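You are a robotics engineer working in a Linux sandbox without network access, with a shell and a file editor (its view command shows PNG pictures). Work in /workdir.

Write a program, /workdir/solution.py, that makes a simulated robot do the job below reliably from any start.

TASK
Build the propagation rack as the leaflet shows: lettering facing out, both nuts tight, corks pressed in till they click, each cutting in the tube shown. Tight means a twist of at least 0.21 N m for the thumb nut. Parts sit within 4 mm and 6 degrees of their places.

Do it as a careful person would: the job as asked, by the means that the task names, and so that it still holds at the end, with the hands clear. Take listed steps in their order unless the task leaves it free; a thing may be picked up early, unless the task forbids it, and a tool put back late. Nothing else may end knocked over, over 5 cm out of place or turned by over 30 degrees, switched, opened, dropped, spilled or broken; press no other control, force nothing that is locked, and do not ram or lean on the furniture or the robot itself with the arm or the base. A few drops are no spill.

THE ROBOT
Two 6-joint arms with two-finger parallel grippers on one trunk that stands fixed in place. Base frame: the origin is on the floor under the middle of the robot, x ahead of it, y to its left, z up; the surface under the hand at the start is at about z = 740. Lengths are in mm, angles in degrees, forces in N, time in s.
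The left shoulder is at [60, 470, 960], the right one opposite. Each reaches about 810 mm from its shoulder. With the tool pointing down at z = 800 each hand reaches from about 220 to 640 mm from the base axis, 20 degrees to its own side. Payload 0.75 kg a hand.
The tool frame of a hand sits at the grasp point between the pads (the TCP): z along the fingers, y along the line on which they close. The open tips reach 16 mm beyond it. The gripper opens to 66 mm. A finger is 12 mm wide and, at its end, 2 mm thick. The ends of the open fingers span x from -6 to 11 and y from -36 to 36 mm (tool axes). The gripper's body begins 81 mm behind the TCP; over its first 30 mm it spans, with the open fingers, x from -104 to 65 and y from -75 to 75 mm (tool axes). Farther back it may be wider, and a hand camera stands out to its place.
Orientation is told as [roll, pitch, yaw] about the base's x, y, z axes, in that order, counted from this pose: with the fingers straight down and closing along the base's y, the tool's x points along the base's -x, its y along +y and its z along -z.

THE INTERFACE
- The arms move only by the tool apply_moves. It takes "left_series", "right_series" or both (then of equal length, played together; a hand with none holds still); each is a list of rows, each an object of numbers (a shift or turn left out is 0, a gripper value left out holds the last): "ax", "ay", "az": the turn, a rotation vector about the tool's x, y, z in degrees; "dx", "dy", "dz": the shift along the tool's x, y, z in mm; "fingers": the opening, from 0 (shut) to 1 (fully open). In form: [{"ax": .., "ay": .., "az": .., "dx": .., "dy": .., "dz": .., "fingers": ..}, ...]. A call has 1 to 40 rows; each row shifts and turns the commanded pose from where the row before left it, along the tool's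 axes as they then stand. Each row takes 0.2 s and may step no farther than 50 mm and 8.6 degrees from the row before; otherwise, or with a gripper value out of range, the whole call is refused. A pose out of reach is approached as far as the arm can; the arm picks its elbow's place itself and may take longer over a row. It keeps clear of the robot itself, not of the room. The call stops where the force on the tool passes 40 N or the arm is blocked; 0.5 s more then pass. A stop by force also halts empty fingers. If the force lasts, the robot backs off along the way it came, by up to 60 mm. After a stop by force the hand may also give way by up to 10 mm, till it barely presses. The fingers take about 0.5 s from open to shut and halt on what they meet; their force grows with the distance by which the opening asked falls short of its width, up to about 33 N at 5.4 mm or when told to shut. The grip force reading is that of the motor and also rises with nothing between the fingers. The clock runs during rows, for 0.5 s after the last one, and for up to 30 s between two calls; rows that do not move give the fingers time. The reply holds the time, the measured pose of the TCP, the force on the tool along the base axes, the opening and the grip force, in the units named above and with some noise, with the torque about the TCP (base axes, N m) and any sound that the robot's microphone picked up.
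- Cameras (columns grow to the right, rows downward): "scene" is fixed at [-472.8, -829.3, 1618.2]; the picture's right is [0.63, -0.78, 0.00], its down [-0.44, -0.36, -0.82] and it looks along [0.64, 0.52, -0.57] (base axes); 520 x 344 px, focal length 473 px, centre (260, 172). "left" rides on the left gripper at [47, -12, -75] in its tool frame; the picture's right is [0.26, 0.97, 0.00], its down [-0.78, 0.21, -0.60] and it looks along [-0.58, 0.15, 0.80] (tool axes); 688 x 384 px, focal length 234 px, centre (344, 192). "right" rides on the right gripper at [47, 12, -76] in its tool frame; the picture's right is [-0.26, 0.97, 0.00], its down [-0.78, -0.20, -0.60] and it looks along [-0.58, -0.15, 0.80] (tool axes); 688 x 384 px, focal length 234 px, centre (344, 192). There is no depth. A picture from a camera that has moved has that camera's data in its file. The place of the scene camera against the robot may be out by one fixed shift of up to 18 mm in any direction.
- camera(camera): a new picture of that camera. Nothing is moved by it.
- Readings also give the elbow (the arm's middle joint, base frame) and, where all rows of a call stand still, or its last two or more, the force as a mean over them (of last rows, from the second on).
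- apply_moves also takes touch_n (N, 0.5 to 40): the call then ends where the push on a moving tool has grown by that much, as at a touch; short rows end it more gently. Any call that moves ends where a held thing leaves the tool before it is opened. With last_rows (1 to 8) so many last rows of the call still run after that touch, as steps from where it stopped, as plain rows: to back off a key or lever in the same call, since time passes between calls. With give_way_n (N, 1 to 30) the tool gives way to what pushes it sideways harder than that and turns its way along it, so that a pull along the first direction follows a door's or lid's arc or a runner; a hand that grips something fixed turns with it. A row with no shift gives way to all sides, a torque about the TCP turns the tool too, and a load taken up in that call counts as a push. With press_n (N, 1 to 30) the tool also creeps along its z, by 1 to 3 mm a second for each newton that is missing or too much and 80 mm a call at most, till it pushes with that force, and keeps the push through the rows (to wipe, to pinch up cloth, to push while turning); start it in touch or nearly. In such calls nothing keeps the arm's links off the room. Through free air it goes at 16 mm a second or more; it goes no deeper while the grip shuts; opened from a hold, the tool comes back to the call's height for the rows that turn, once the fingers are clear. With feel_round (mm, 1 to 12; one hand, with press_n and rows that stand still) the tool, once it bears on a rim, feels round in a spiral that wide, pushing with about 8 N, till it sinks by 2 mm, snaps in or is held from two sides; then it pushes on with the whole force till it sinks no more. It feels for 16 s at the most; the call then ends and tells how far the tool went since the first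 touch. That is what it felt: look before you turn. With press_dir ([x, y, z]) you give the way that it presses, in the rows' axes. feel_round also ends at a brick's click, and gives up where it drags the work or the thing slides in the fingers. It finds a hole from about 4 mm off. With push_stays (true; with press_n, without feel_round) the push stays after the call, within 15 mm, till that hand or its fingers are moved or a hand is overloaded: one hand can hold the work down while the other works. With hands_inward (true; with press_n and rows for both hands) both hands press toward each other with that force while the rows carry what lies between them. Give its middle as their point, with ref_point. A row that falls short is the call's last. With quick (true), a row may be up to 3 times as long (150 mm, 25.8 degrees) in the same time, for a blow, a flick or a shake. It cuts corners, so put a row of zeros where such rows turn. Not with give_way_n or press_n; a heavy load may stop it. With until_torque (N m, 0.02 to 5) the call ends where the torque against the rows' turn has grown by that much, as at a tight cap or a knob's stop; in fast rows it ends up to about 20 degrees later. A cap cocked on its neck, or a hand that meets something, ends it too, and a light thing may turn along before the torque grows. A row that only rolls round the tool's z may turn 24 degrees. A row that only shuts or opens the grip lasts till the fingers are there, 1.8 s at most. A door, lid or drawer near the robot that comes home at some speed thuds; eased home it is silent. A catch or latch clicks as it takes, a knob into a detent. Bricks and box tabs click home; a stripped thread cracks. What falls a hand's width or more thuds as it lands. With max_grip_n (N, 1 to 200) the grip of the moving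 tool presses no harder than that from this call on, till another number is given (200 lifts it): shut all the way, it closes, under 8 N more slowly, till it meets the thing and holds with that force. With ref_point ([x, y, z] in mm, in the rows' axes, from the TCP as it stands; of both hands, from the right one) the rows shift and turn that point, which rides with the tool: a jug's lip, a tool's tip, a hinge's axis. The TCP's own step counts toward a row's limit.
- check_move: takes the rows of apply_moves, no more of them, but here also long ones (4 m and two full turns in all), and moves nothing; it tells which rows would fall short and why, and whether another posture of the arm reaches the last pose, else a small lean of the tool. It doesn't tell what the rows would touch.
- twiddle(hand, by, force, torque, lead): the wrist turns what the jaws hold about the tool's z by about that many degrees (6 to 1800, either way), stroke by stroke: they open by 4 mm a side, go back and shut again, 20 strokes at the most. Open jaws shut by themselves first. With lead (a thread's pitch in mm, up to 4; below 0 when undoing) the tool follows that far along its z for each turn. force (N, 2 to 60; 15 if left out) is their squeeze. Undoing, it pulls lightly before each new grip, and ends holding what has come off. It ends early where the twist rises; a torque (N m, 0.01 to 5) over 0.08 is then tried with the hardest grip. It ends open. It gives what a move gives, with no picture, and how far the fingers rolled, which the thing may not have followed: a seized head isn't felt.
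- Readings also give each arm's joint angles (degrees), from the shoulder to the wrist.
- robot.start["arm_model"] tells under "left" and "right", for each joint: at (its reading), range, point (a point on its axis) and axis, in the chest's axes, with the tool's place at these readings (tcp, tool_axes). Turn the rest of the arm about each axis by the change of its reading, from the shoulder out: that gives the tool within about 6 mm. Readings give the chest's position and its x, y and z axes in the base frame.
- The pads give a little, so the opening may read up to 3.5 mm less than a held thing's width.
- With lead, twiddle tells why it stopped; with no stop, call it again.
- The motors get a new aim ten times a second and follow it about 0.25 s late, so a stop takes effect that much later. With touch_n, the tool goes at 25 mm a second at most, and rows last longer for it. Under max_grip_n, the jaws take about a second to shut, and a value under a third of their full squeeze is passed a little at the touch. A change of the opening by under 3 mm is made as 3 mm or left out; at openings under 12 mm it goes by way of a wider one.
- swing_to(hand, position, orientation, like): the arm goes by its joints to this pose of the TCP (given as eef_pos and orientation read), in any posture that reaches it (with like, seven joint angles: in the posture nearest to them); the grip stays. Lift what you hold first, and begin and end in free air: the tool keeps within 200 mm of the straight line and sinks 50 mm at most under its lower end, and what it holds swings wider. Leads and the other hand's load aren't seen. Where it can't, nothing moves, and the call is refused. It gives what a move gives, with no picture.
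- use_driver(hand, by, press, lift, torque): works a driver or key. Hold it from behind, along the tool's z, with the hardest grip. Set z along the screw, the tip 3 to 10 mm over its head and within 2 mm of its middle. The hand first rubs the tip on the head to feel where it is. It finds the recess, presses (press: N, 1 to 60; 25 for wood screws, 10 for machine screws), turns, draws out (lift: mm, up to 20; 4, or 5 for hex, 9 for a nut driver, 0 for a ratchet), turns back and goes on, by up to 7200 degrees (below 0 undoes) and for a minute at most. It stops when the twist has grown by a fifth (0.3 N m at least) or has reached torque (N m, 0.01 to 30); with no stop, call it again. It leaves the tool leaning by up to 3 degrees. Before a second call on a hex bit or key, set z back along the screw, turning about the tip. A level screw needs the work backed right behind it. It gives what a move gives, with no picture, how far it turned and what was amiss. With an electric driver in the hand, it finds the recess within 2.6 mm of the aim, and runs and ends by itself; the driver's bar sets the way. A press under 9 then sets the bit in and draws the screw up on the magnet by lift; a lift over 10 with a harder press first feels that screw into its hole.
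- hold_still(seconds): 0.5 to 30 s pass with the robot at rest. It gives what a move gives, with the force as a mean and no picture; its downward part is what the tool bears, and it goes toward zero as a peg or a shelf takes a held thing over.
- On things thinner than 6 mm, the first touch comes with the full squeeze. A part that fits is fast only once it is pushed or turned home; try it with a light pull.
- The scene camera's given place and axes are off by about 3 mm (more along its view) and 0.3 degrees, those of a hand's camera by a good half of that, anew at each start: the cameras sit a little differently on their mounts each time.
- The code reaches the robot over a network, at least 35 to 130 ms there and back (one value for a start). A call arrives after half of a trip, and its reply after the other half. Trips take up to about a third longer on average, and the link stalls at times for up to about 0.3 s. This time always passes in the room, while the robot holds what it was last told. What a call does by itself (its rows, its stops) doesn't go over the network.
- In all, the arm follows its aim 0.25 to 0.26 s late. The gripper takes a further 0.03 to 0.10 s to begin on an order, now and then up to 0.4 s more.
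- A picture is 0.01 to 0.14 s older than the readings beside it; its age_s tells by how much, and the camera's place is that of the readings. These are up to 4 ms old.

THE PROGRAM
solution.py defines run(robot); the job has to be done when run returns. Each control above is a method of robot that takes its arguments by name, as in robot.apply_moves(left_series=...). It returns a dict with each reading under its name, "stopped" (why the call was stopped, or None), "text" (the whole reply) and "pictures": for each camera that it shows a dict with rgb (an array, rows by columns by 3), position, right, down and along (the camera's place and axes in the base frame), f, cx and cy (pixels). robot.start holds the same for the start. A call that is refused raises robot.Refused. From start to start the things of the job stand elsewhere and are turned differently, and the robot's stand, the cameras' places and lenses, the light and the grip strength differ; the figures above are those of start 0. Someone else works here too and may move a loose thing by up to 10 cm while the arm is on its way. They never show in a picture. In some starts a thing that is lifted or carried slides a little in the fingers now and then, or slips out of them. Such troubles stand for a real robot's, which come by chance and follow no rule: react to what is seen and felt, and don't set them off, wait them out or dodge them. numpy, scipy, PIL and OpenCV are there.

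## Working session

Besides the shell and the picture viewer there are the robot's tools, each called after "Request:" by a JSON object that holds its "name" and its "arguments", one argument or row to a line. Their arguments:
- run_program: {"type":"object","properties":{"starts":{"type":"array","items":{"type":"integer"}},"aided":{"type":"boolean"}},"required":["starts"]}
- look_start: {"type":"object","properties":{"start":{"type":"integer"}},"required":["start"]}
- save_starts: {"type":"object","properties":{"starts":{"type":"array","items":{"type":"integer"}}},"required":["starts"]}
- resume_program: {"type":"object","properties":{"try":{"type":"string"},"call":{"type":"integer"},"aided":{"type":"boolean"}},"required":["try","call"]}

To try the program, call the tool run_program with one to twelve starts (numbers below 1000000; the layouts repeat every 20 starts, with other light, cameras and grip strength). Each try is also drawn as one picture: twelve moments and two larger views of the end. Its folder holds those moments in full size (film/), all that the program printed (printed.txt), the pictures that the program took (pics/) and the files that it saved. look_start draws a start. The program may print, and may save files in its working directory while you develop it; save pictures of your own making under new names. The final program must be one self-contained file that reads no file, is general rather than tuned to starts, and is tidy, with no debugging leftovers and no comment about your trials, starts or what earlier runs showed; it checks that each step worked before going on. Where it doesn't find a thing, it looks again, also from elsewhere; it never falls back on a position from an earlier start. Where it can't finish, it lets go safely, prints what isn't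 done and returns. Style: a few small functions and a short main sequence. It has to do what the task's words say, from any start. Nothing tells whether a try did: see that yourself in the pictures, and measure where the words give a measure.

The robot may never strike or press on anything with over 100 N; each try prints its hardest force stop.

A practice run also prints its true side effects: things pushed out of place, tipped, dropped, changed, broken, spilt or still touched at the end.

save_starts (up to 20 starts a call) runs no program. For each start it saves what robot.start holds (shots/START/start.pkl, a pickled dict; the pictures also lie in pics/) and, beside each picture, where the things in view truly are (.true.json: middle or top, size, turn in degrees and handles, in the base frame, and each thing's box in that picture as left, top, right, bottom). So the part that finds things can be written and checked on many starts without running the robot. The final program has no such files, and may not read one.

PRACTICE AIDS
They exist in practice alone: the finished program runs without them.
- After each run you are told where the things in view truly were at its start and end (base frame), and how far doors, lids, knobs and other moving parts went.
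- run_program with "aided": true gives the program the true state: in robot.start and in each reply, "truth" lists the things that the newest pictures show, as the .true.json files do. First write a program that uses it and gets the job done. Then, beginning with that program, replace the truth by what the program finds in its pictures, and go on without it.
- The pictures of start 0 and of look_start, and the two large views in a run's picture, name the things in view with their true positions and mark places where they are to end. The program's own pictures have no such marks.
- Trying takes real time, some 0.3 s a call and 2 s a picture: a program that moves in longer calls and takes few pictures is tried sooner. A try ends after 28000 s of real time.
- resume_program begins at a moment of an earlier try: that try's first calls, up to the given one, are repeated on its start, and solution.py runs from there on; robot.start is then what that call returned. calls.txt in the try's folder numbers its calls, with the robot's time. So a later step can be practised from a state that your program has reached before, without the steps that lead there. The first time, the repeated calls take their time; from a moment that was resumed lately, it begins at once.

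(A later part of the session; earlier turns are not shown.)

```bash
cd /workdir; cat src/00_head.py src/10_solids.py src/15_shapes.py src/20_arm.py
```

```text
"""Builds the propagation rack with two arms and their hand cameras.

The arms are first calibrated from a round of pictures.  Every part has a small 3D model that is
fitted to the edges in the pictures: before it is picked, in the hand, and again where it ends.
Lengths are in mm, angles in degrees, and a pose is a 4x4 matrix in the robot's base frame.
"""
import itertools

import cv2
import numpy as np
from numpy.linalg import inv, norm
from scipy import ndimage
from scipy.spatial import ConvexHull
from scipy.spatial.distance import cdist
from scipy.spatial.transform import Rotation

TABLE = 740.0
X, Y, Z = np.eye(3)
RANDOM = np.random.default_rng(0)


class Trouble(Exception):
    """A step did not work."""


# ---------------------------------------------------------------- poses

def shift(x=0.0, y=0.0, z=0.0):
    pose = np.eye(4)
    pose[:3, 3] = x, y, z
    return pose


def spin(axis, angle):
    """Turns about axis 0, 1 or 2, one for each angle given."""
    angle = np.radians(angle)
    pose = np.tile(np.eye(4), np.shape(angle) + (1, 1))
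    i, j = (axis + 1) % 3, (axis + 2) % 3
    pose[..., i, i] = pose[..., j, j] = np.cos(angle)
    pose[..., j, i], pose[..., i, j] = np.sin(angle), -np.sin(angle)
    return pose


def nudge(step):
    """The pose made of a shift (step[:3]) and a rotation vector (step[3:])."""
    pose = shift(*step[:3])
    pose[:3, :3] = cv2.Rodrigues(np.radians(np.asarray(step[3:], float)))[0]
    return pose


def step_between(a, b):
    """The shift and rotation vector, in the axes of a, that lead from a to b."""
    change = inv(a) @ b
    return np.r_[change[:3, 3], Rotation.from_matrix(change[:3, :3]).as_rotvec(degrees=True)]


def adjoint(pose):
    """The matrix that turns a small step in this frame into the same motion as seen from outside it."""
    turn = pose[:3, :3]
    return np.block([[turn, np.radians(np.cross(pose[:3, 3], turn.T)).T], [0 * turn, turn]])


def put(pose, points):
    """Points given in a frame, as seen from outside it."""
    return np.asarray(points, float) @ np.swapaxes(pose[..., :3, :3], -1, -2) + (
        pose[:3, 3] if pose.ndim == 2 else pose[..., None, :3, 3])


def unit(vectors):
    return vectors / np.maximum(norm(vectors, axis=-1, keepdims=True), 1e-9)


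def frame(origin, z_axis, x_hint=X):
    """The pose at origin with this z axis and its x axis as near to x_hint as can be."""
    z = unit(np.asarray(z_axis, float))
    y = unit(np.cross(z, np.asarray(x_hint) + [1e-4, 2e-4, 3e-4]))
    pose = shift(*origin)
    pose[:3, :3] = np.c_[np.cross(y, z), y, z]
    return pose


def tilt(pose):
    """How far the z axis leans from straight up."""
    return np.degrees(np.arccos(np.clip(pose[..., 2, 2], -1, 1)))


def heading(vector):
    return np.degrees(np.arctan2(vector[..., 1], vector[..., 0]))


def pointing(at, yaw=0.0, lean=0.0, roll=0.0):
    """A tool pose: the fingers point down and lean by `lean` toward the heading `yaw`."""
    return shift(*at) @ spin(2, yaw) @ spin(1, 180 - lean) @ spin(0, roll)


# ---------------------------------------------------------------- solids

def corners(*ranges):
    return np.array(list(itertools.product(*ranges)), float)


def ring(radius, z, count=12, x=0.0, y=0.0):
    angle = np.arange(count) * 2 * np.pi / count
    return np.c_[x + radius * np.cos(angle), y + radius * np.sin(angle), np.full(count, z)]


def hull(points):
    """A convex solid as its face planes (outward normal, offset)."""
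    return np.unique(ConvexHull(points).equations.round(4), axis=0)


def plane_heights(solids, points):
    planes = np.vstack(solids)
    return points @ planes[:, :3].T + planes[:, 3], np.cumsum([0] + [len(s) for s in solids[:-1]])


def distances(solids, points):
    """From each point to each solid; too small near corners, negative inside."""
    heights, firsts = plane_heights(solids, points)
    return np.maximum.reduceat(heights, firsts, -1)


def hidden(solids, eye, points, grow=0.0):
    """Which points lie behind or in one of the solids, grown by so much."""
    heights, firsts = plane_heights(solids, np.vstack([eye, points]))
    near, far = heights[0] - grow, heights[1:] - grow
    cut = near / np.where(abs(near - far) < 1e-9, 1e-9, near - far)
    enter = np.where(near > 0, np.where(far > 0, 2, cut), 0)
    leave = np.where((near <= 0) & (far > 0), cut, 1)
    return (np.maximum.reduceat(enter, firsts, 1) < np.minimum.reduceat(leave, firsts, 1)).any(1)


def placed(solids, pose):
    back = inv(pose)
    return [planes @ back for planes in solids]


def balls(start, end, count):
    """A row of spheres (x, y, z, radius)."""
    return np.linspace(start, end, count)


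def carried(poses, spheres):
    centres = put(poses, spheres[:, :3])
    return np.concatenate([centres, np.broadcast_to(spheres[:, 3:], centres.shape[:-1] + (1,))], -1)


def ball_gaps(some, others):
    """The least gap from each set of spheres to the other spheres."""
    apart = cdist(some[..., :3].reshape(-1, 3), others[:, :3]) - others[:, 3]
    return (apart.min(1).reshape(some.shape[:-1]) - some[..., 3]).min(-1)


# One finger, with y counted from its pad; then the rest of the hand; both in tool axes.
FINGER_SOLIDS = [
    hull(np.vstack([corners((-3, 7), (0, 2), (17,)), corners((19,), (6, 21), (-40,)),
                    corners((-31,), (9, 24), (-55,)), corners((20,), (8, 24), (-60,))])),
    hull(np.vstack([ring(9, y, 8, 19.5, -51.5) for y in (7, 25)])[:, [0, 2, 1]]),
    hull(corners((-24, 21), (9, 24), (-81, -58)))]
HAND_SOLIDS = [hull(corners((-22, 22), (-75, 75), (-106, -83))), hull(corners((-25, 30), (-24, 24), (-200, -106))),
               hull(corners((-112, -62), (-22, 22), (-136, -96)))]
FINGER_BALLS = np.vstack([
    [[-1.5, 1, 15.5, 1.5], [2, 1, 15.5, 1.5], [5.5, 1, 15.5, 1.5]],
    *[np.c_[x, y, z, r] for z, y, r, low, high in [
        ([11.5] * 3, [2.2] * 3, [2.2] * 3, -3, 6), ([6] * 3, [3.2] * 3, [3] * 3, -4.5, 6.5),
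        ([-1] * 3, [4.5] * 3, [4] * 3, -6, 7), ([-10] * 3, [6.5] * 3, [5] * 3, -9, 8),
        ([-21] * 3, [9] * 3, [6.5] * 3, -12, 9), ([-35] * 3, [12] * 3, [8] * 3, -16, 11),
        ([-52] * 3, [16] * 3, [11] * 3, -21, 18)] for x in [np.linspace(low, high, 3)]],
    balls((-12, 17, -71, 14), (10, 17, -71, 14), 2)])
HAND_BALLS = np.vstack([
    balls((-10, -62, -95, 16), (-10, 62, -95, 16), 7), balls((10, -62, -95, 16), (10, 62, -95, 16), 7),
    np.c_[corners((-96,), (-11, 11), (-110,)), [15] * 2], np.c_[corners((-76,), (-11, 11), (-122,)), [15] * 2],
    [[-102, 0, -122, 18], [-48, 0, -130, 18], [51, -12, -79, 15], [51, 12, -79, 15]],
    balls((0, 0, -130, 33), (0, 0, -205, 38), 3)])


def hand_solids(width):
    finger = placed(FINGER_SOLIDS, shift(y=width / 2))
    return finger + [planes * [1, -1, 1, 1] for planes in finger] + HAND_SOLIDS


def hand_balls(width):
    finger = FINGER_BALLS + [0, width / 2, 0, 0]
    return np.vstack([finger, finger * [1, -1, 1, 1], HAND_BALLS])


# ---------------------------------------------------------------- models of the things

class Shape:
    """A rigid model: convex solids, and points along its edges to be looked for in pictures."""

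    def __init__(self):
        self.solids, self.rods = [], []
        self.edges = np.zeros((0, 4, 3))    # point, step to the next one, normals of its faces (one at a hole)
        self.tones = np.zeros(0, int)
        self.skin = np.zeros((0, 3))

    def edge(self, points, steps, normals, others, tone):
        self.edges = np.vstack([self.edges, np.stack(np.broadcast_arrays(points, steps, normals, others), 1)])
        self.tones = np.r_[self.tones, [tone] * len(points)]

    def line(self, start, end, normal, other, tone):
        count = int(np.sqrt(norm(end - start)) * 1.4 + 0.31)
        step = (end - start) / count
        self.edge(start + np.outer(np.arange(count) + 0.5, step), step, normal, other, tone)

    def block(self, xs, ys, zs, tone):
        self.solids.append(hull(corners(xs, ys, zs)))
        self.skin = np.vstack([self.skin, corners(*[np.linspace(*r, int((r[1] - r[0]) / 12) + 2) for r in (xs, ys, zs)])])
        limits, axes = np.array([xs, ys, zs], float), np.eye(3)
        for axis, a, b in itertools.product(range(3), (0, 1), (0, 1)):
            i, j = (axis + 1) % 3, (axis + 2) % 3
            ends = limits[i, a] * axes[i] + limits[j, b] * axes[j] + np.outer(limits[axis], axes[axis])
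            self.line(*ends, (2 * a - 1) * axes[i], (2 * b - 1) * axes[j], tone)
        return self

    def circle(self, radius, z, x, y, face, side, tone):
        count = int(radius * 0.8 + 10.13)
        out = ring(1, 0, count)
        self.edge(ring(radius, z, count, x, y), np.cross(Z, out) * radius * 2 * np.pi / count,
                  face * Z, out * side, tone)

    def drum(self, radius, zs, tone):
        self.solids.append(hull(np.vstack([ring(radius, z) for z in zs])))
        self.skin = np.vstack([self.skin] + [ring(radius, z, 8) for z in np.linspace(*zs, int((zs[1] - zs[0]) / 8) + 2)])
        self.rods.append((radius, zs, tone))
        for z, face in zip(zs, (-1, 1)):
            self.circle(radius, z, 0, 0, face, 1, tone)
        return self

    def lump(self, points):
        """A solid without edges to look for."""
        self.solids.append(hull(points))
        self.skin = np.vstack([self.skin, points])
        return self

    def bores(self, radius, z, xs=(0,), y=0, face=1):
        for x in xs:
            self.circle(radius, z, x, y, face, 0, self.tones[0])
        return self

    def recess(self, length, width, z, xs=(0,), y=0):
        for x in xs:
            rim = corners((x - length / 2, x + length / 2), (y - width / 2, y + width / 2), (z,))[[0, 2, 3, 1, 0]]
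            for start, end in zip(rim, rim[1:]):
                self.line(start, end, Z, 0 * Z, self.tones[0])
        return self

    def balls(self):
        return np.c_[self.skin, np.zeros(len(self.skin))]

    def outline(self, eye):
        """The edges that face the eye: points, steps, the way out (0 if there is none), tones."""
        points, steps, first, second = np.swapaxes(self.edges, 0, 1)
        sight = unit(eye - points)
        facing = np.stack([(first * sight).sum(1), (second * sight).sum(1)])
        shown = facing.max(0) > 0.08
        out = np.where(second.any(1)[:, None], (first + second) * (facing.min(0) < 0)[:, None], np.cross(Z, steps))
        parts = [(points[shown], steps[shown], out[shown], self.tones[shown])]
        for radius, (low, high), tone in self.rods:
            count, away = int(np.sqrt(high - low) * 1.4 + 0.31), norm(eye[:2])
            for side in (-1, 1) if away > 1.2 * radius else ():
                out = spin(2, heading(eye) + side * np.degrees(np.arccos(radius / away)))[:3, 0]
                step = np.tile(Z * (high - low) / count, (count, 1))
                parts.append((radius * out + low * Z + step.cumsum(0) - step / 2, step,
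                              np.tile(out, (count, 1)), np.full(count, tone)))
        return [np.concatenate(column) for column in zip(*parts)]


GREY, PINE, WALNUT, BRASS, CORK, STEM, BLACK, GLASS, SHADE, GREEN, PINK, WHITE, PURPLE = range(13)
SOCKETS, STUDS = (-90, -30, 30, 90), (-145, 145)

# The base's origin is in its top face, with x along it and y toward its back; the trays stand alike.
BASE = (Shape().block((-170, 170), (-50, 50), (-25.5, 0), GREY).bores(13.2, 0, SOCKETS, 12)
        .recess(16.7, 28.6, 0, STUDS, 12).recess(81.4, 6, 0, y=-36))
RAIL = Shape().block((-164.8, 164.8), (-21.9, 21.9), (0.9, 11.9), WALNUT).bores(13.6, 12, SOCKETS).bores(3.85, 12, STUDS)
PLATE = Shape().block((-39.7, 39.7), (-2.4, 2.4), (0, 42), BLACK)
UPRIGHT = (Shape().block((-7.9, 7.9), (-21.7, 21.7), (0, 60), WALNUT).block((-7.8, 7.8), (-13.7, 13.7), (-15, 0), WALNUT)
           .drum(2.85, (60, 81.8), BRASS))
NUT = Shape().drum(14.8, (7, 16), BRASS).drum(7.5, (0, 7), BRASS).bores(2.9, 16).bores(2.9, 0, face=-1)
STOPPER = Shape().drum(15, (0, 12), CORK).drum(11, (-7.5, 0), CORK).bores(7.5, 12).bores(4.5, -10, face=-1)
TUBE = Shape().drum(12.4, (0, 110), GLASS)
CUTTING = (Shape().drum(3.2, (0, 170), STEM).drum(3.8, (136, 143), BRASS)
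           .lump(np.vstack([corners((-2, 2), (3, 6), (140,)), corners((-2, 2), (28, 32), (160,)), [(0, 16, 152)]]))
           .lump(np.array([(0, 28, 158), (-15, 34, 169), (15, 34, 169), (-22, 45, 179), (22, 45, 179), (0, 48, 186),
                           (-14, 62, 189), (14, 62, 189), (0, 52, 178), (0, 76, 196)])))
STALK = np.linspace((0, 9, 143), (0, 27, 157), 6)     # of the leaf, which stands off toward y
LEAF = np.array([(0, 36, 172), (-9, 42, 180), (9, 42, 180), (0, 48, 184), (-8, 55, 189), (8, 55, 189), (0, 62, 191)])
PARTS_TRAY = (Shape().block((-110, 110), (-110, 110), (0, 8.7), PINE).block((-100, 100), (55, 105), (8.7, 24.7), PINE)
              .block((-50, 50), (-90, -70), (8.7, 21.7), PINE))
PLANT_TRAY = (Shape().block((-115, 115), (-100, 100), (0, 8.3), PINE).block((-110, 110), (-80, -40), (8.3, 43.3), PINE)
              .block((-110, 110), (8, 36), (8.3, 43.3), PINE).bores(13.5, 43.3, (-84, -28, 28, 84), -60)
              .bores(4.5, 43.3, (-84, -28, 28, 84), 22))
LEAFLET = Shape().lump(corners((-225, 225), (0, 330), (-4, 1)))     # x along its foot, z out of its face
PLATFORM = Shape().lump(corners((-260, 186), (-620, 620), (600, 838)))


# ---------------------------------------------------------------- the arms

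UPPER_ARM, FOREARM, HAND_LENGTH = np.array([59.55, 0, 300]), 300.0, 199.7
JOINT_LOW = np.array([-170, -95, 24, -168, 10, -170])     # the elbow and the wrist stay bent
JOINT_HIGH = np.array([170, 66, 165, 168, 122, 170])
UPPER_BALLS = np.vstack([balls((0, 0, 0, 70), (0, 0, 300, 42), 6), [[60, 0, 300, 42]]])
FORE_BALLS = balls((0, 0, 60, 34), (0, 0, 270, 38), 6)
OPENING, CAMERA_PLACE = 66.0, (47.2, -12.5, -75.4)     # the left camera; the right one mirrors it


def link_poses(q):
    """Upper arm, forearm and tool, seen from the shoulder."""
    upper = spin(2, q[..., 0]) @ spin(1, q[..., 1])
    fore = upper @ shift(*UPPER_ARM) @ spin(1, q[..., 2])
    wrist = fore @ shift(z=FOREARM) @ spin(2, q[..., 3]) @ spin(1, q[..., 4])
    return upper, fore, wrist @ shift(z=HAND_LENGTH) @ spin(2, q[..., 5])


def joint_angles(tool):
    """The joints that give this tool pose, seen from the shoulder; NaN if it is too far."""
    wrist = tool[..., :3, 3] - HAND_LENGTH * tool[..., :3, 2]
    upper, crank = norm(UPPER_ARM), np.arctan2(UPPER_ARM[0], UPPER_ARM[2])
    cos = ((wrist ** 2).sum(-1) - upper ** 2 - FOREARM ** 2) / (2 * upper * FOREARM)
    bend = np.arccos(np.where(abs(cos) <= 1, cos, np.nan))
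    shoulder = (np.arctan2(norm(wrist[..., :2], axis=-1), wrist[..., 2]) - crank
                - np.arctan2(FOREARM * np.sin(bend), upper + FOREARM * cos))
    waist, shoulder, elbow = heading(wrist), np.degrees(shoulder), np.degrees(bend + crank)
    rest = spin(1, -shoulder - elbow) @ spin(2, -waist) @ tool
    return np.stack([waist, shoulder, elbow, heading(rest[..., :3, 2]), tilt(rest),
                     heading(rest[..., 2, :2] * [-1, 1])], -1)


def lead(q, way):
    """How far the joints' aims must lead, against gravity and friction, when they turn that way."""
    reach = norm(put(link_poses(q)[1], [0, 0, FOREARM])[:2]) / 600
    fore, roll, bend = np.radians([q[1] + q[2], q[3], q[4]])
    sag = [0, -1.39 * reach, -.71, .6 * np.sin(fore) * np.sin(bend) * np.sin(roll),
           -.31 * (np.cos(fore) * np.sin(bend) + np.sin(fore) * np.cos(bend) * np.cos(roll)), 0]
    return sag + np.tanh(way / 0.25) * [.31, .92 * reach, .47, .12, .12, .27]


class Arm:
    """One arm.  Joint angles are as read; poses are true ones, by the calibration in `errors`."""

    def __init__(self, robot, side):
        self.robot, self.side = robot, side
        self.shoulder = shift(*robot.start["chest position"]) @ shift(*robot.start["arm_model"][side]["point"][1])
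        self.errors = np.zeros((3, 6))    # of the shoulder's pose, the joints and the camera's pose
        self.read(robot.start)
        self.aim, self.sure_of_aim = self.read_pose, False
        picture = robot.start["pictures"][side]
        self.mount = inv(self.read_pose) @ frame(picture["position"], picture["along"], picture["right"])
        self.mount[:3, 3] = np.multiply(CAMERA_PLACE, [1, np.sign(self.shoulder[1, 3]), 1])
        self.other = self.held = None

    def read(self, reply):
        turn = Rotation.from_euler("xyz", reply[self.side + "_orientation"], degrees=True).as_rotvec(degrees=True)
        self.read_pose = nudge(np.r_[reply[self.side + "_eef_pos"], turn]) @ spin(1, 180)
        self.q = joint_angles(inv(self.shoulder) @ self.read_pose)
        self.width = reply[self.side + "_gripper_width"]

    def order(self, control, **options):
        """Calls one of the robot's controls and keeps both arms' readings up to date."""
        reply = getattr(self.robot, control)(**options)
        self.read(reply)
        self.other.read(reply)
        return reply

    def links(self, q):
        return [self.shoulder @ nudge(self.errors[0]) @ link for link in link_poses(q + self.errors[1])]

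    def tool(self, q=None):
        return self.links(self.q if q is None else q)[2]

    def camera(self, q):
        return self.tool(q) @ self.mount @ nudge(self.errors[2])

    def solve(self, tool, slack=0):
        """The joints for these tool poses; NaN where they are out of range."""
        q = joint_angles(inv(self.shoulder @ nudge(self.errors[0])) @ tool) - self.errors[1]
        return np.where(((q > JOINT_LOW - slack) & (q < JOINT_HIGH + slack)).all(-1, keepdims=True), q, np.nan)

    def reach(self, tool):
        q = self.solve(tool, 8)
        if np.isnan(q).any():
            raise Trouble("the %s arm cannot reach there" % self.side)
        return q

    def body(self, q, width=None, load=True):
        """The spheres that stand for the arm and what it holds."""
        upper, fore, tool = self.links(q)
        parts = [(upper, UPPER_BALLS), (fore, FORE_BALLS), (tool, hand_balls(self.width if width is None else width))]
        if self.held and load:
            parts.append((tool @ self.held.grip, self.held.shape.balls()))
        return np.concatenate([carried(pose, spheres) for pose, spheres in parts], -2)

    def rows_along(self, path):
        rows = []
        for goal in self.shoulder @ link_poses(np.array(path))[2]:
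            rows.append(dict(zip(("dx", "dy", "dz", "ax", "ay", "az"), step_between(self.aim, goal).tolist())))
            self.aim = goal
        return rows

    def send(self, rows, **options):
        """Plays the rows; gives the last reply."""
        for first in range(0, len(rows), 40):
            reply = self.order("apply_moves", **{self.side + "_series": rows[first:first + 40]}, **options)
            if reply["stopped"] or "press_n" in options:
                self.aim, self.sure_of_aim = self.read_pose, False
            if reply["stopped"]:
                break
        return reply

    def move(self, rows):
        stopped = self.send(rows)["stopped"]
        if stopped:
            raise Trouble("the %s arm was stopped: %s" % (self.side, stopped))

    def take_bearings(self):
        """Some calls move the aim by themselves; this sets it to where it is thought to be."""
        if not self.sure_of_aim:
            angles = Rotation.from_matrix((self.aim @ spin(1, 180))[:3, :3]).as_euler("xyz", degrees=True)
            self.order("swing_to", hand=self.side, position=self.aim[:3, 3].tolist(), orientation=angles.tolist())
            self.sure_of_aim = True

    def travel(self, *goals, pace=1.0):
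        """Goes straight by the joints from goal to goal, starting and ending gently."""
        self.take_bearings()
        rows = []
        for before, goal in zip((self.q,) + goals, goals):
            start = joint_angles(inv(self.shoulder) @ self.aim)
            for count in itertools.count(2):
                share = np.linspace(0, 1, count + 1)
                path = start + np.outer((share + (1 - np.cos(np.pi * share)) / 2) / 2, goal + lead(goal, goal - before) - start)
                poses = link_poses(path)[2]
                steps = inv(poses[:-1]) @ poses[1:]
                turns = Rotation.from_matrix(steps[:, :3, :3]).magnitude()
                if norm(steps[:, :3, 3], axis=1).max() < 48 * pace and np.degrees(turns.max()) < 8.3 * pace:
                    break
            rows += self.rows_along(path[1:]) + [{}]
        self.move(rows + [{}])

    def glide(self, goal, stride=6.0):
        """Moves the tool along a straight line."""
        step = step_between(self.tool(), goal)
        count = int(max(norm(step[:3]) / stride, norm(step[3:]) / 4)) + 1
        path = self.reach(np.array([self.tool() @ nudge(step * share) for share in np.linspace(0, 1, count + 1)[1:]]))
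        self.move(self.rows_along([q + lead(q, (q - before) * count) for before, q in zip([self.q, *path], path)]) + [{}])

    def press(self, force, seconds=1.0, **options):
        """Pushes straight down."""
        return self.send([{}] * int(seconds * 5), press_n=force, press_dir=(-self.tool()[2, :3]).tolist(), **options)

    def open_to(self, width):
        self.send([{"fingers": min(width / OPENING, 1.0)}, {}])

    def shut(self, force):
        self.send([{"fingers": 0.0}, {}, {}], max_grip_n=force)


class Approach:
    """Brings a tool to its goal along a line, step by step.  The large joints never turn back, since
    their friction would throw the tool aside: the wrist brings a point of the tool back to the line."""

    def __init__(self, arm, goal, line, point=(0, 0, 0), breadth=15.0):
        self.arm, self.goal, self.line, self.point, self.breadth = arm, goal, line, point, breadth
        self.wrist, self.fix = put(goal, [0, 0, -HAND_LENGTH]), np.zeros(6)

    def left(self):
        return (put(self.goal, self.point) - put(self.arm.tool(), self.point)) @ self.line

    def step(self, left, gain=0.5, in_touch=False, wander=0.0):
        """Goes to this distance from the goal and learns from where the tool ends."""
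        arm, line, back = self.arm, self.line, shift(*-left * self.line)
        tool = back @ shift(*self.wrist) @ nudge(self.fix) @ shift(*-self.wrist) @ self.goal
        q, start = arm.reach(tool), joint_angles(inv(arm.shoulder) @ arm.aim)
        aim = q + lead(q, q - arm.reach(shift(*-12 * line) @ tool))
        arm.move(arm.rows_along(np.linspace(start, aim, int(abs(aim - start).max() * 1.3) + 4)[1:]) + [{}])
        miss = put(arm.tool(), self.point) - put(back @ self.goal, self.point)
        twist = np.radians(self.goal[:3, :3] @ step_between(self.goal, arm.tool())[3:]) @ line
        across, lever = np.eye(3) - np.outer(line, line), put(self.goal, self.point) - self.wrist
        effect = np.vstack([across @ np.cross(np.eye(3), lever).T, self.breadth * line, 30 * across])
        wanted = np.r_[RANDOM.normal(0, wander, 4) - np.r_[across @ miss, self.breadth * twist], 0, 0, 0]
        turn = np.linalg.lstsq(effect, wanted, rcond=None)[0]
        sunk = (np.cross(turn, lever) + miss * (not in_touch)) @ line
        self.fix += gain * np.r_[-sunk * line, np.degrees(turn)]
        note("    stop", left, miss, np.degrees(twist))

    def through(self, *stops):
        for left in stops:
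            self.step(left)
```

```bash
cd /workdir; cat src/30_calib.py src/40_fit.py src/45_world.py
```

```text
# ---------------------------------------------------------------- pictures and calibration

def ramp(value, none, full):
    return np.clip((value - none) / (full - none), 0, 1)


# How well a colour suits each material, from its redness, yellowness and lightness (all logarithms).
TONES = {
    GREY: lambda r, y, l: ramp(abs(r) + abs(y), .2, .1) * ramp(l, -.9, -.5),
    PINE: lambda r, y, l: ramp(r + y, .06, .14) * ramp(r - .45 * y, .1, .06) * ramp(r, 0, .03) * ramp(y, 1.1, .8),
    WALNUT: lambda r, y, l: ramp(r - .3 * y, .1, .16) * ramp(l, -.25, -.45) * ramp(y, .03, .12) * ramp(y, 1.3, 1),
    BRASS: lambda r, y, l: ramp(y - 2 * r, .1, .45) * ramp(r, .05, .13),
    CORK: lambda r, y, l: ramp(r - .22 * y + .11 * l, .06, .1) * ramp(y - .6 * r, -.02, .03) * ramp(l - r, -1.4, -1.1),
    STEM: lambda r, y, l: ramp(r - .07 * y, 0, -.07) * ramp(y, .15, .35),
    BLACK: lambda r, y, l: ramp(l, -.55, -.85) * ramp(abs(r) + abs(y), .35, .2),
    GLASS: lambda r, y, l: ramp(r, .15, .05) * ramp(l, -1.4, -.9),
    SHADE: lambda r, y, l: ramp(l, -.25, -.5) * ramp(abs(r) + abs(y), .3, .15),
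    GREEN: lambda r, y, l: ramp(r, -.05, -.12) * ramp(y, .6, .4) * ramp(y, 0, .06) * ramp(l, -.3, -.6),
    PINK: lambda r, y, l: ramp(r, .08, .16) * ramp(y - .3 * r, .04, -.02) * ramp(y, -.2, -.1),
    WHITE: lambda r, y, l: ramp(abs(r) + abs(y), .25, .12) * ramp(l, -.7, -.4),
    PURPLE: lambda r, y, l: ramp(y, -.1, -.22) * ramp(r, 0, .06)}


class Shot:
    """A picture from a hand's camera, with the state of both arms when it was taken."""

    def __init__(self, arm):
        arm.order("hold_still", seconds=0.5)
        picture = arm.robot.camera(camera=arm.side)["pictures"][arm.side]
        self.arm, self.rgb = arm, np.asarray(picture["rgb"], np.uint8)
        self.f, self.centre = picture["f"], np.array([picture["cx"], picture["cy"]]) - 0.5
        self.size = np.array(self.rgb.shape[1::-1])
        self.q, self.hands = arm.q, {hand: (hand.q, hand.width) for hand in (arm, arm.other)}
        self.locate()
        grid = np.stack(np.meshgrid(np.arange(4, self.size[0], 8), np.arange(4, self.size[1], 8)), -1) - 0.5
        far = put(self.pose, 600 * self.rays(grid.reshape(-1, 2)))
        self.covered = hidden(self.blockers, self.eye, far, 1.0).reshape(grid.shape[:2]).astype(np.float32)
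        self.white = np.percentile(self.rgb[::4, ::4][self.free()[::4, ::4]].mean(1), 85)

    @property
    def eye(self):
        return self.pose[:3, 3]

    def level(self, tone, colours):
        red, green, blue = np.moveaxis(np.log(colours / self.arm.cast + np.float32(8)), -1, 0)
        return TONES[tone](red - green, green - blue, (red + green + blue) / 3 - float(np.log(self.white + 8)))

    def locate(self):
        self.pose = self.arm.camera(self.q)
        self.blockers = [solid for arm, (q, width) in self.hands.items()
                         for solid in placed(hand_solids(width), arm.tool(q))]

    def pixels(self, points):
        seen = (points - self.eye) @ self.pose[:3, :3]
        return seen[..., :2] / np.maximum(seen[..., 2:], 1e-3) * self.f + self.centre

    def inside(self, pixels, margin=3):
        return ((pixels > margin) & (pixels < self.size - 1 - margin)).all(-1)

    def rays(self, pixels):
        """Directions in the camera's own axes."""
        return unit(np.concatenate([(pixels - self.centre) / self.f, np.ones_like(pixels[..., :1])], -1))

    def free(self):
        """The mask of all that no hand covers."""
        return cv2.resize(self.covered, tuple(self.size)) < 0.2


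def balance_white(arm, shots):
    """Most bright things in the room are grey; their colour is this camera's cast."""
    colours = np.vstack([shot.rgb[shot.free()][::23] for shot in shots if shot.arm is arm]) + 1.0
    colours = colours[colours.mean(1) > np.percentile(colours.mean(1), 35)]
    arm.cast = np.median(colours / colours.mean(1)[:, None], 0).astype(np.float32)


def improve(residuals, values, spread, scale):
    """One robust Gauss-Newton step for values that are known to be about 0 +- spread."""
    errors = residuals(values)
    slopes = np.zeros((len(errors), len(values)))
    for i in np.flatnonzero(spread):
        slopes[:, i] = (residuals(values + 1e-3 * spread[i] * (np.arange(len(values)) == i)) - errors) * 1e3
    weighted = slopes.T / (1 + (errors / scale) ** 2) ** 2 / scale ** 2
    normal = weighted @ slopes + np.eye(len(values))
    pull = weighted @ errors + values / np.where(spread > 0, spread, 1)
    return values - spread * np.linalg.solve(normal, pull)


def matched_rays(shots):
    """Features that two pictures share: the numbers of both pictures and the ray in each."""
    sift, found = cv2.SIFT_create(900, contrastThreshold=0.012), []
    for shot in shots:
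        keys, looks = sift.detectAndCompute(cv2.cvtColor(shot.rgb, cv2.COLOR_RGB2GRAY), shot.free().astype(np.uint8))
        found.append((shot.rays(np.array([key.pt for key in keys]) - 0.25), np.sqrt(looks / looks.sum(1)[:, None])))
    pairs, rays = [], []
    for (i, (rays_i, looks_i)), (j, (rays_j, looks_j)) in itertools.combinations(enumerate(found), 2):
        unlike = 1 - looks_i @ looks_j.T
        best, two = unlike.argmin(1), np.partition(unlike, 1, axis=1)
        good = (unlike.argmin(0)[best] == np.arange(len(best))) & (two[:, 0] < 0.6 * two[:, 1])
        pairs += [(i, j)] * good.sum()
        rays.append(np.stack([rays_i[good], rays_j[best[good]]], 1))
    return np.array(pairs), np.vstack(rays)


def calibrate(arms, shots):
    """Finds the errors of both arms that make the rays to each shared feature meet; gives those features' places."""
    pairs, rays = matched_rays(shots)
    spread = np.tile([1, 1, .5, .1, .1, .1, 1, 1, 1, 2.5, 2.5, 2.5, 1, 1, 2.5, .15, .15, .15], 2)

    def sight_lines(values):
        cameras = np.zeros((len(shots), 4, 4))
        for arm, errors in zip(arms, values.reshape(2, 3, 6)):
            arm.errors = errors
            own = [shot.arm is arm for shot in shots]
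            cameras[own] = arm.camera(np.array([shot.q for shot in shots])[own])
        ends = cameras[pairs]
        both = np.einsum("nkij,nkj->nki", ends[..., :3, :3], rays)
        return both[:, 0], both[:, 1], unit(ends[:, 1, :3, 3] - ends[:, 0, :3, 3]), ends[..., :3, 3]

    def misses(values):
        a, b, line, _ = sight_lines(values)
        skew = (np.cross(a, b) * line).sum(1)
        return np.degrees(skew / np.sqrt(2.01 - (a * line).sum(1) ** 2 - (b * line).sum(1) ** 2))

    values = np.zeros(36)
    for scale in (6, 4, 3, 2, 1.3, .8, .5, .3, .2, .15, .15):
        a, b, line, _ = sight_lines(values)
        meet = np.degrees(np.arccos((b * line).sum(1)) - np.arccos((a * line).sum(1))) > -2 * scale
        keep = meet & (abs(misses(values)) < 5 * scale + 0.5) & ((a * b).sum(1) > 0.2)
        pairs, rays = pairs[keep], rays[keep]
        values = improve(misses, values, spread, scale)
    a, b, _, eyes = sight_lines(values)
    for shot in shots:
        shot.locate()
    across = np.cross(a, b)
    depth = (np.cross(eyes[:, 1] - eyes[:, 0], b) * across).sum(1) / (across ** 2).sum(1)
    return (eyes[:, 0] + a * depth[:, None])[(abs(misses(values)) < 0.15) & (norm(across, axis=1) > 0.15)]


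# ---------------------------------------------------------------- fitting a model to pictures

class Thing:
    """A thing of the job.  While an arm holds it, `grip` is its pose in that arm's tool frame."""

    def __init__(self, name, shape, pose=None):
        self.name, self.shape, self.rest = name, shape, pose
        self.arm = self.grip = self.width = None

    @property
    def pose(self):
        return self.arm.tool() @ self.grip if self.arm else self.rest

    @pose.setter
    def pose(self, pose):
        self.rest, self.grip = pose, inv(self.arm.tool()) @ pose if self.arm else None

    def pose_in(self, shot):
        return self.arm.tool(shot.hands[self.arm][0]) @ self.grip if self.arm else self.rest

    def points(self):
        return put(self.pose, self.shape.skin[::3])


def edge_clues(shape, pose, pivot, shot, blockers, reach):
    """For each edge point in view: how far it moves across the edge, in pixels, for a step about
    the pivot, and the offsets and strengths of the three best edges that the picture has there."""
    points, steps, out, tones = shape.outline(put(inv(pose), shot.eye))
    points, steps, out = put(pose, points), steps @ pose[:3, :3].T, out @ pose[:3, :3].T
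    seen = shot.inside(shot.pixels(points))
    if seen.any():
        seen[seen] = ~hidden(shot.blockers, shot.eye, points[seen], 1.0)
    if seen.any():
        own = [] if shape is TUBE else placed(shape.solids, pose)
        seen[seen] = ~hidden(blockers + own, shot.eye, points[seen], -0.4)
    if not seen.any():
        return None
    points, steps, out, tones = points[seen], steps[seen], out[seen], tones[seen]
    pixels = shot.pixels(points)
    along = (shot.pixels(points + steps / 10) - pixels) * 10
    weight, along = np.minimum(norm(along, axis=1) / 4, 1.5), unit(along)
    across = along[:, ::-1] * [1, -1]
    across *= np.where(((shot.pixels(points + out / 10) - pixels) * across).sum(1) < 0, -1, 1)[:, None]
    line = (pixels[:, None] + np.arange(-reach - 3, reach + 4)[:, None] * across[:, None]).astype(np.float32)
    colours = sum(cv2.remap(shot.rgb, line + np.float32(side * along[:, None]), None, cv2.INTER_LINEAR,
                            borderMode=cv2.BORDER_REPLICATE).astype(np.float32) for side in (-1.2, 0, 1.2)) / 3
    change = colours[:, 3:-1] - colours[:, 1:-3]
    grey = change.mean(2)
    contrast = np.sqrt(grey ** 2 + 2 * ((change - grey[..., None]) ** 2).sum(2))
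    before, here, after = contrast[:, :-2], contrast[:, 1:-1], contrast[:, 2:]
    offsets = np.arange(-reach, reach + 1) + (after - before) / np.maximum(4 * here - 2 * before - 2 * after, 1e-3)
    power = here / (colours[:, 3:-3].mean(2) + 30)
    strength = np.where((here > before) & (here >= after), power ** 2 / (power ** 2 + 0.07 ** 2), 0)
    for tone in set(tones):
        level = shot.level(tone, colours[tones == tone])
        inner, outer, rim = level[:, 1:-5], level[:, 5:-1], out[tones == tone].any(1)[:, None]
        stands_out = 1 - 0.45 * outer * (tone not in (GREY, PINE, GLASS))
        strength[tones == tone] *= 0.2 + 0.8 * np.where(rim, inner * stands_out, np.maximum(inner, outer))
    best = np.argsort(-strength, 1)[:, :3]
    depth = (points - shot.eye) @ shot.pose[:3, 2]
    gain = np.c_[across * shot.f, -((pixels - shot.centre) * across).sum(1)] / depth[:, None]
    gain = gain @ shot.pose[:3, :3].T @ pivot[:3, :3]
    slopes = np.c_[gain, np.radians(np.cross(put(inv(pivot), points), gain))]
    return slopes, np.take_along_axis(offsets, best, 1), np.take_along_axis(strength, best, 1), weight, pixels, across


def best_step(slopes, offsets, strength, weight, spread):
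    """Tries many steps of about this spread and narrows down on the one that meets most edges."""
    random = np.random.default_rng(0)
    few = random.permutation(len(weight))[:250]
    slopes, offsets, strength, weight = (a[few].astype(np.float32) for a in (slopes, offsets, strength, weight))
    middle, scatter = np.zeros(6), np.diag(spread ** 2)
    for count in (900, 400, 300, 200):
        steps = np.vstack([middle, random.multivariate_normal(middle, scatter, count)])
        moved = steps.astype(np.float32) @ slopes.T
        blur = np.clip(moved.std(0).mean() / 3, 0.8, 2.5)
        score = (strength / (1 + ((moved[..., None] - offsets) / blur) ** 2)).max(2) @ weight / weight.sum()
        score -= 0.006 * ((steps / spread) ** 2).sum(1)
        elite = steps[np.argsort(-score)[:count // 25]]
        middle, scatter = elite[0], np.cov(elite.T) * 0.7 + scatter * 0.03
    return middle


class Fit:
    """The pose of a shape that suits the pictures best, starting from a pose that is good to `spread`
    (three shifts and three turns about the pivot).  `match` is the share of its edges found there;
    `normal` and `pull` are its equations."""

    def __init__(self, shape, pose, shots, spread, around=(), pivot=None):
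        spread, step = np.array(spread, float) + 1e-3, np.zeros(6)
        pivot = pose if pivot is None else pivot
        self.pose, self.step, self.match, self.seen = pose, step, 0.0, 0.0
        self.normal, self.pull = np.zeros((6, 6)), np.zeros(6)
        scenes = [(shot, in_sight(around, shot)) for shot in shots]
        wide = spread[:3].max() + np.radians(spread[3:].max()) * norm(put(inv(pivot) @ pose, shape.skin), axis=1).max()
        for stage in range(3):
            moved = pivot @ nudge(step)
            clues = [edge_clues(shape, moved @ inv(pivot) @ pose, moved, shot, blockers,
                                4 if stage else int(np.clip(2.5 * wide * shot.f / norm(moved[:3, 3] - shot.eye), 4, 28)))
                     for shot, blockers in scenes]
            if not any(clues):
                return
            slopes, offsets, strength, weight = (np.concatenate(c) for c in list(zip(*filter(None, clues)))[:4])
            change = np.zeros(6) if stage else best_step(slopes, offsets, strength, weight, spread)
            for blur in (1.5, 1.0, 0.8):
                misses = offsets - (slopes @ change)[:, None]
                trust = strength / (1 + (misses / blur) ** 2) ** 2
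                miss, trust = np.take_along_axis(misses, trust.argmax(1)[:, None], 1)[:, 0], trust.max(1) * weight / 1.5
                normal = slopes.T * trust @ slopes
                change = change + np.linalg.solve(normal + np.diag(spread ** -2), slopes.T @ (trust * miss) - (step + change) / spread ** 2)
            step = step_between(np.eye(4), nudge(step) @ nudge(change))
        self.step, self.pose, self.seen = step, pivot @ nudge(step) @ inv(pivot) @ pose, weight.sum()
        self.match = (strength * (abs(misses) < 1.2)).max(1) @ weight / self.seen
        self.normal, self.pull = normal, normal @ step + step / spread ** 2


def fit_together(world, arm, plays, shots):
    """Fits things to several pictures at once, as this arm sees them.  A play is a list of things that
    move together, a pivot and a spread; each picture by the other arm has some play of its own.
    Gives the match of each play's first thing."""
    leaders = list(plays)
    plays = leaders + [([shot], plays[-1][1], [1.2, 1.2, 1.2, .15, .15, .15]) for shot in shots if shot.arm is not arm]
    total = np.zeros(6 * len(plays))
    for breadth in (1.3, 0.4):
        normal, pull = np.eye(len(total)), -total
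        for ((thing, *_), pivot, _), shot in itertools.product(leaders, shots):
            rows = np.hstack([((thing in members) - (shot in members)) * adjoint(inv(pivot) @ centre) * spread
                              for members, centre, spread in plays])
            fit = Fit(thing.shape, thing.pose_in(shot), [shot], breadth * norm(rows, axis=1), world.but(thing), pivot)
            trust = ramp(fit.match, .2, .6)
            normal, pull = normal + trust * rows.T @ fit.normal @ rows, pull + trust * rows.T @ fit.pull
        change = np.linalg.solve(normal, pull)
        total += change
        for (members, centre, spread), step in zip(plays, change.reshape(-1, 6)):
            for member in members:
                member.pose = centre @ nudge(step * spread) @ inv(centre) @ member.pose
    matches = [match_of(world, thing, shots) for (thing, *_), _, _ in leaders]
    note("  together", "".join("\n     %s %s" % (getattr(m[0], "name", "shot"), t * sp) for (m, _, sp), t in zip(plays, total.reshape(-1, 6))), np.array(matches))
    return matches


def match_of(world, thing, shots):
    """The share of the thing's edges that these pictures show where it is thought to be."""
    clues = [edge_clues(thing.shape, thing.pose_in(shot), shift(), shot, in_sight(world.but(thing), shot), 3) for shot in shots]
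    found = sum((strength * (abs(offsets) < 1.2)).max(1) @ weight for _, offsets, strength, weight, *_ in filter(None, clues))
    return found / (sum(clue[3].sum() for clue in filter(None, clues)) + 1)


def in_sight(things, shot):
    """All that can hide something in this picture, but for the hands."""
    solids = [np.array([[0, 0, 1, -TABLE + 2.0]])]
    for thing in things:
        if thing.shape is not TUBE:
            solids += placed(thing.shape.solids, thing.pose_in(shot))
    return solids


# ---------------------------------------------------------------- moving clear of things

class World:
    """The arms and all that is known of the things on the table."""

    def __init__(self, robot):
        self.robot = robot
        self.arms = left, right = Arm(robot, "left"), Arm(robot, "right")
        left.other, right.other = right, left
        self.things, self.rack = [Thing("platform", PLATFORM, shift())], []     # the rack: the base and all that is on it

    def add(self, name, shape, pose=None):
        self.things.append(Thing(name, shape, pose))
        return self.things[-1]

    def but(self, *left_out):
        """The things whose places are known, but for these."""
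        return [thing for thing in self.things if thing not in left_out and thing.pose is not None]


def gaps(spheres, things):
    """The least gap from each set of spheres to the table and to those of the things that no hand holds."""
    centres, radii = spheres[..., :3].reshape(-1, 3), spheres[..., 3].ravel()
    gap = np.minimum(centres[:, 2] - TABLE - radii, 30)
    for thing in things:
        if not thing.arm:
            skin, local = thing.shape.skin, put(inv(thing.pose), centres)
            near = np.maximum(skin.min(0) - local, local - skin.max(0)).max(1) - radii < gap
            gap[near] = np.minimum(gap[near], distances(thing.shape.solids, local[near]).min(1) - radii[near])
    return gap.reshape(spheres.shape[:-1]).min(-1)


def room_for(arm, q, things):
    """How much room the arm and its load have in these postures; the other arm is given a wider berth."""
    body = arm.body(q)
    return np.minimum(gaps(body, things), ball_gaps(body, arm.other.body(arm.other.q)))


def strain(q):
    """Grows where an arm is stretched out or near a joint's end; infinite where it cannot go."""
    near = np.minimum(q - JOINT_LOW, JOINT_HIGH - q) / [10, 8, 14, 15, 14, 15]
    return np.nan_to_num(np.exp(-near).sum(-1) + np.abs(q[..., 3]) / 300, nan=np.inf)


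def route(arm, goal, things):
    """Postures that lead to the goal with room to spare."""
    ends = np.array([arm.q, goal])
    tools, end_room = arm.tool(ends), room_for(arm, ends, things)

    def clear(a, b):
        path = np.linspace(a, b, int(abs(b - a) @ [.7, .7, .5, .25, .25, .15]) + 3)
        poses = arm.tool(path)
        if arm.held and arm.held.shape is TUBE and tilt(poses @ arm.held.grip).max() > 25:
            return False
        away = cdist(poses[:, :3, 3], tools[:, :3, 3])
        return (room_for(arm, path, things) > np.minimum((end_room - 1 + growth * away).min(1), margin)).all()

    def near(end):
        ways = RANDOM.normal([-20, 0, 100], [50, 50, 70], (30, 3)) * RANDOM.uniform(0.3, 1.3, (30, 1))
        vias = arm.solve(np.array([shift(*way) @ tools[end] @ shift(z=-RANDOM.uniform(0, 60)) for way in ways]))
        return [ends[end]] + [via for via in vias[np.isfinite(vias[:, 0])][:14] if clear(ends[end], via)]

    for margin, growth in ((24, .2), (14, .08), (6, 0), (6, 0)) if end_room[1] > 0 else ():
        if clear(*ends):
            return [goal]
        paths = [np.array([ends[0], a, b, goal]) for a, b in itertools.product(near(0), near(1))]
        for path in sorted(paths, key=lambda path: norm(np.diff(path, axis=0), axis=1).sum())[:90]:
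            if clear(path[1], path[2]):
                return [q for before, q in zip(path, path[1:]) if (q != before).any()]
    raise Trouble("the %s arm finds no clear way" % arm.side)


def go(world, arm, tool):
    goal = arm.reach(tool)
    if abs(goal - arm.q).max() > 1.5:
        arm.travel(*route(arm, goal, world.but()), pace=0.6 if arm.held else 0.9)
    arm.take_bearings()


def park(world, arm):
    go(world, arm, pointing((280, np.sign(arm.shoulder[1, 3]) * 430, 1070)))


def view(world, arm, points, eyes=(), avoid=None, distance=185):
    """Takes a picture of these points, if it can, from another direction than from these eyes."""
    middle, count = points.mean(0), 4000
    tools = (shift(*middle) @ spin(2, RANDOM.uniform(0, 360, count)) @ spin(1, RANDOM.uniform(80, 180, count))
             @ spin(2, RANDOM.uniform(0, 360, count)))
    far = RANDOM.choice([.9, 1, 1.1, 1.2, 1.35, 1.5, 1.8, 2.3], count) * distance
    tools[:, :3, 3] -= np.einsum("nij,nj->ni", tools[:, :3, :3], arm.mount[:3, 3] + np.outer(far, [-.33, 0, .94]))
    q, places = arm.solve(tools), (tools @ arm.mount)[:, :3, 3]
    cost = strain(q) + norm(np.nan_to_num(q - arm.q), axis=1) / 300 + far / distance
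    for eye in eyes:
        cost += 2.5 * np.maximum(unit(places - middle) @ unit(eye - middle) - 0.3, 0) ** 2
    blockers = placed(hand_solids(arm.other.width), arm.other.tool()) + [
        solid for thing in world.but() if not thing.arm and thing.shape is not TUBE
        and distances(thing.shape.solids, put(inv(thing.pose), points)).min() > 1 for solid in placed(thing.shape.solids, thing.pose)]
    best = np.argsort(cost)[:min(250, np.isfinite(cost).sum())]
    if len(best):
        best = best[(room_for(arm, q[best], world.but()) > 24) & (avoid is None or ball_gaps(arm.body(q[best]), avoid) > 15)]
    for i in sorted(best[:40], key=lambda i: cost[i] + 4 * hidden(blockers, places[i], points).mean())[:4]:
        try:
            way = route(arm, q[i], world.but())
        except Trouble:
            continue
        arm.travel(*way, pace=0.9)
        return [Shot(arm)]
    return []
```

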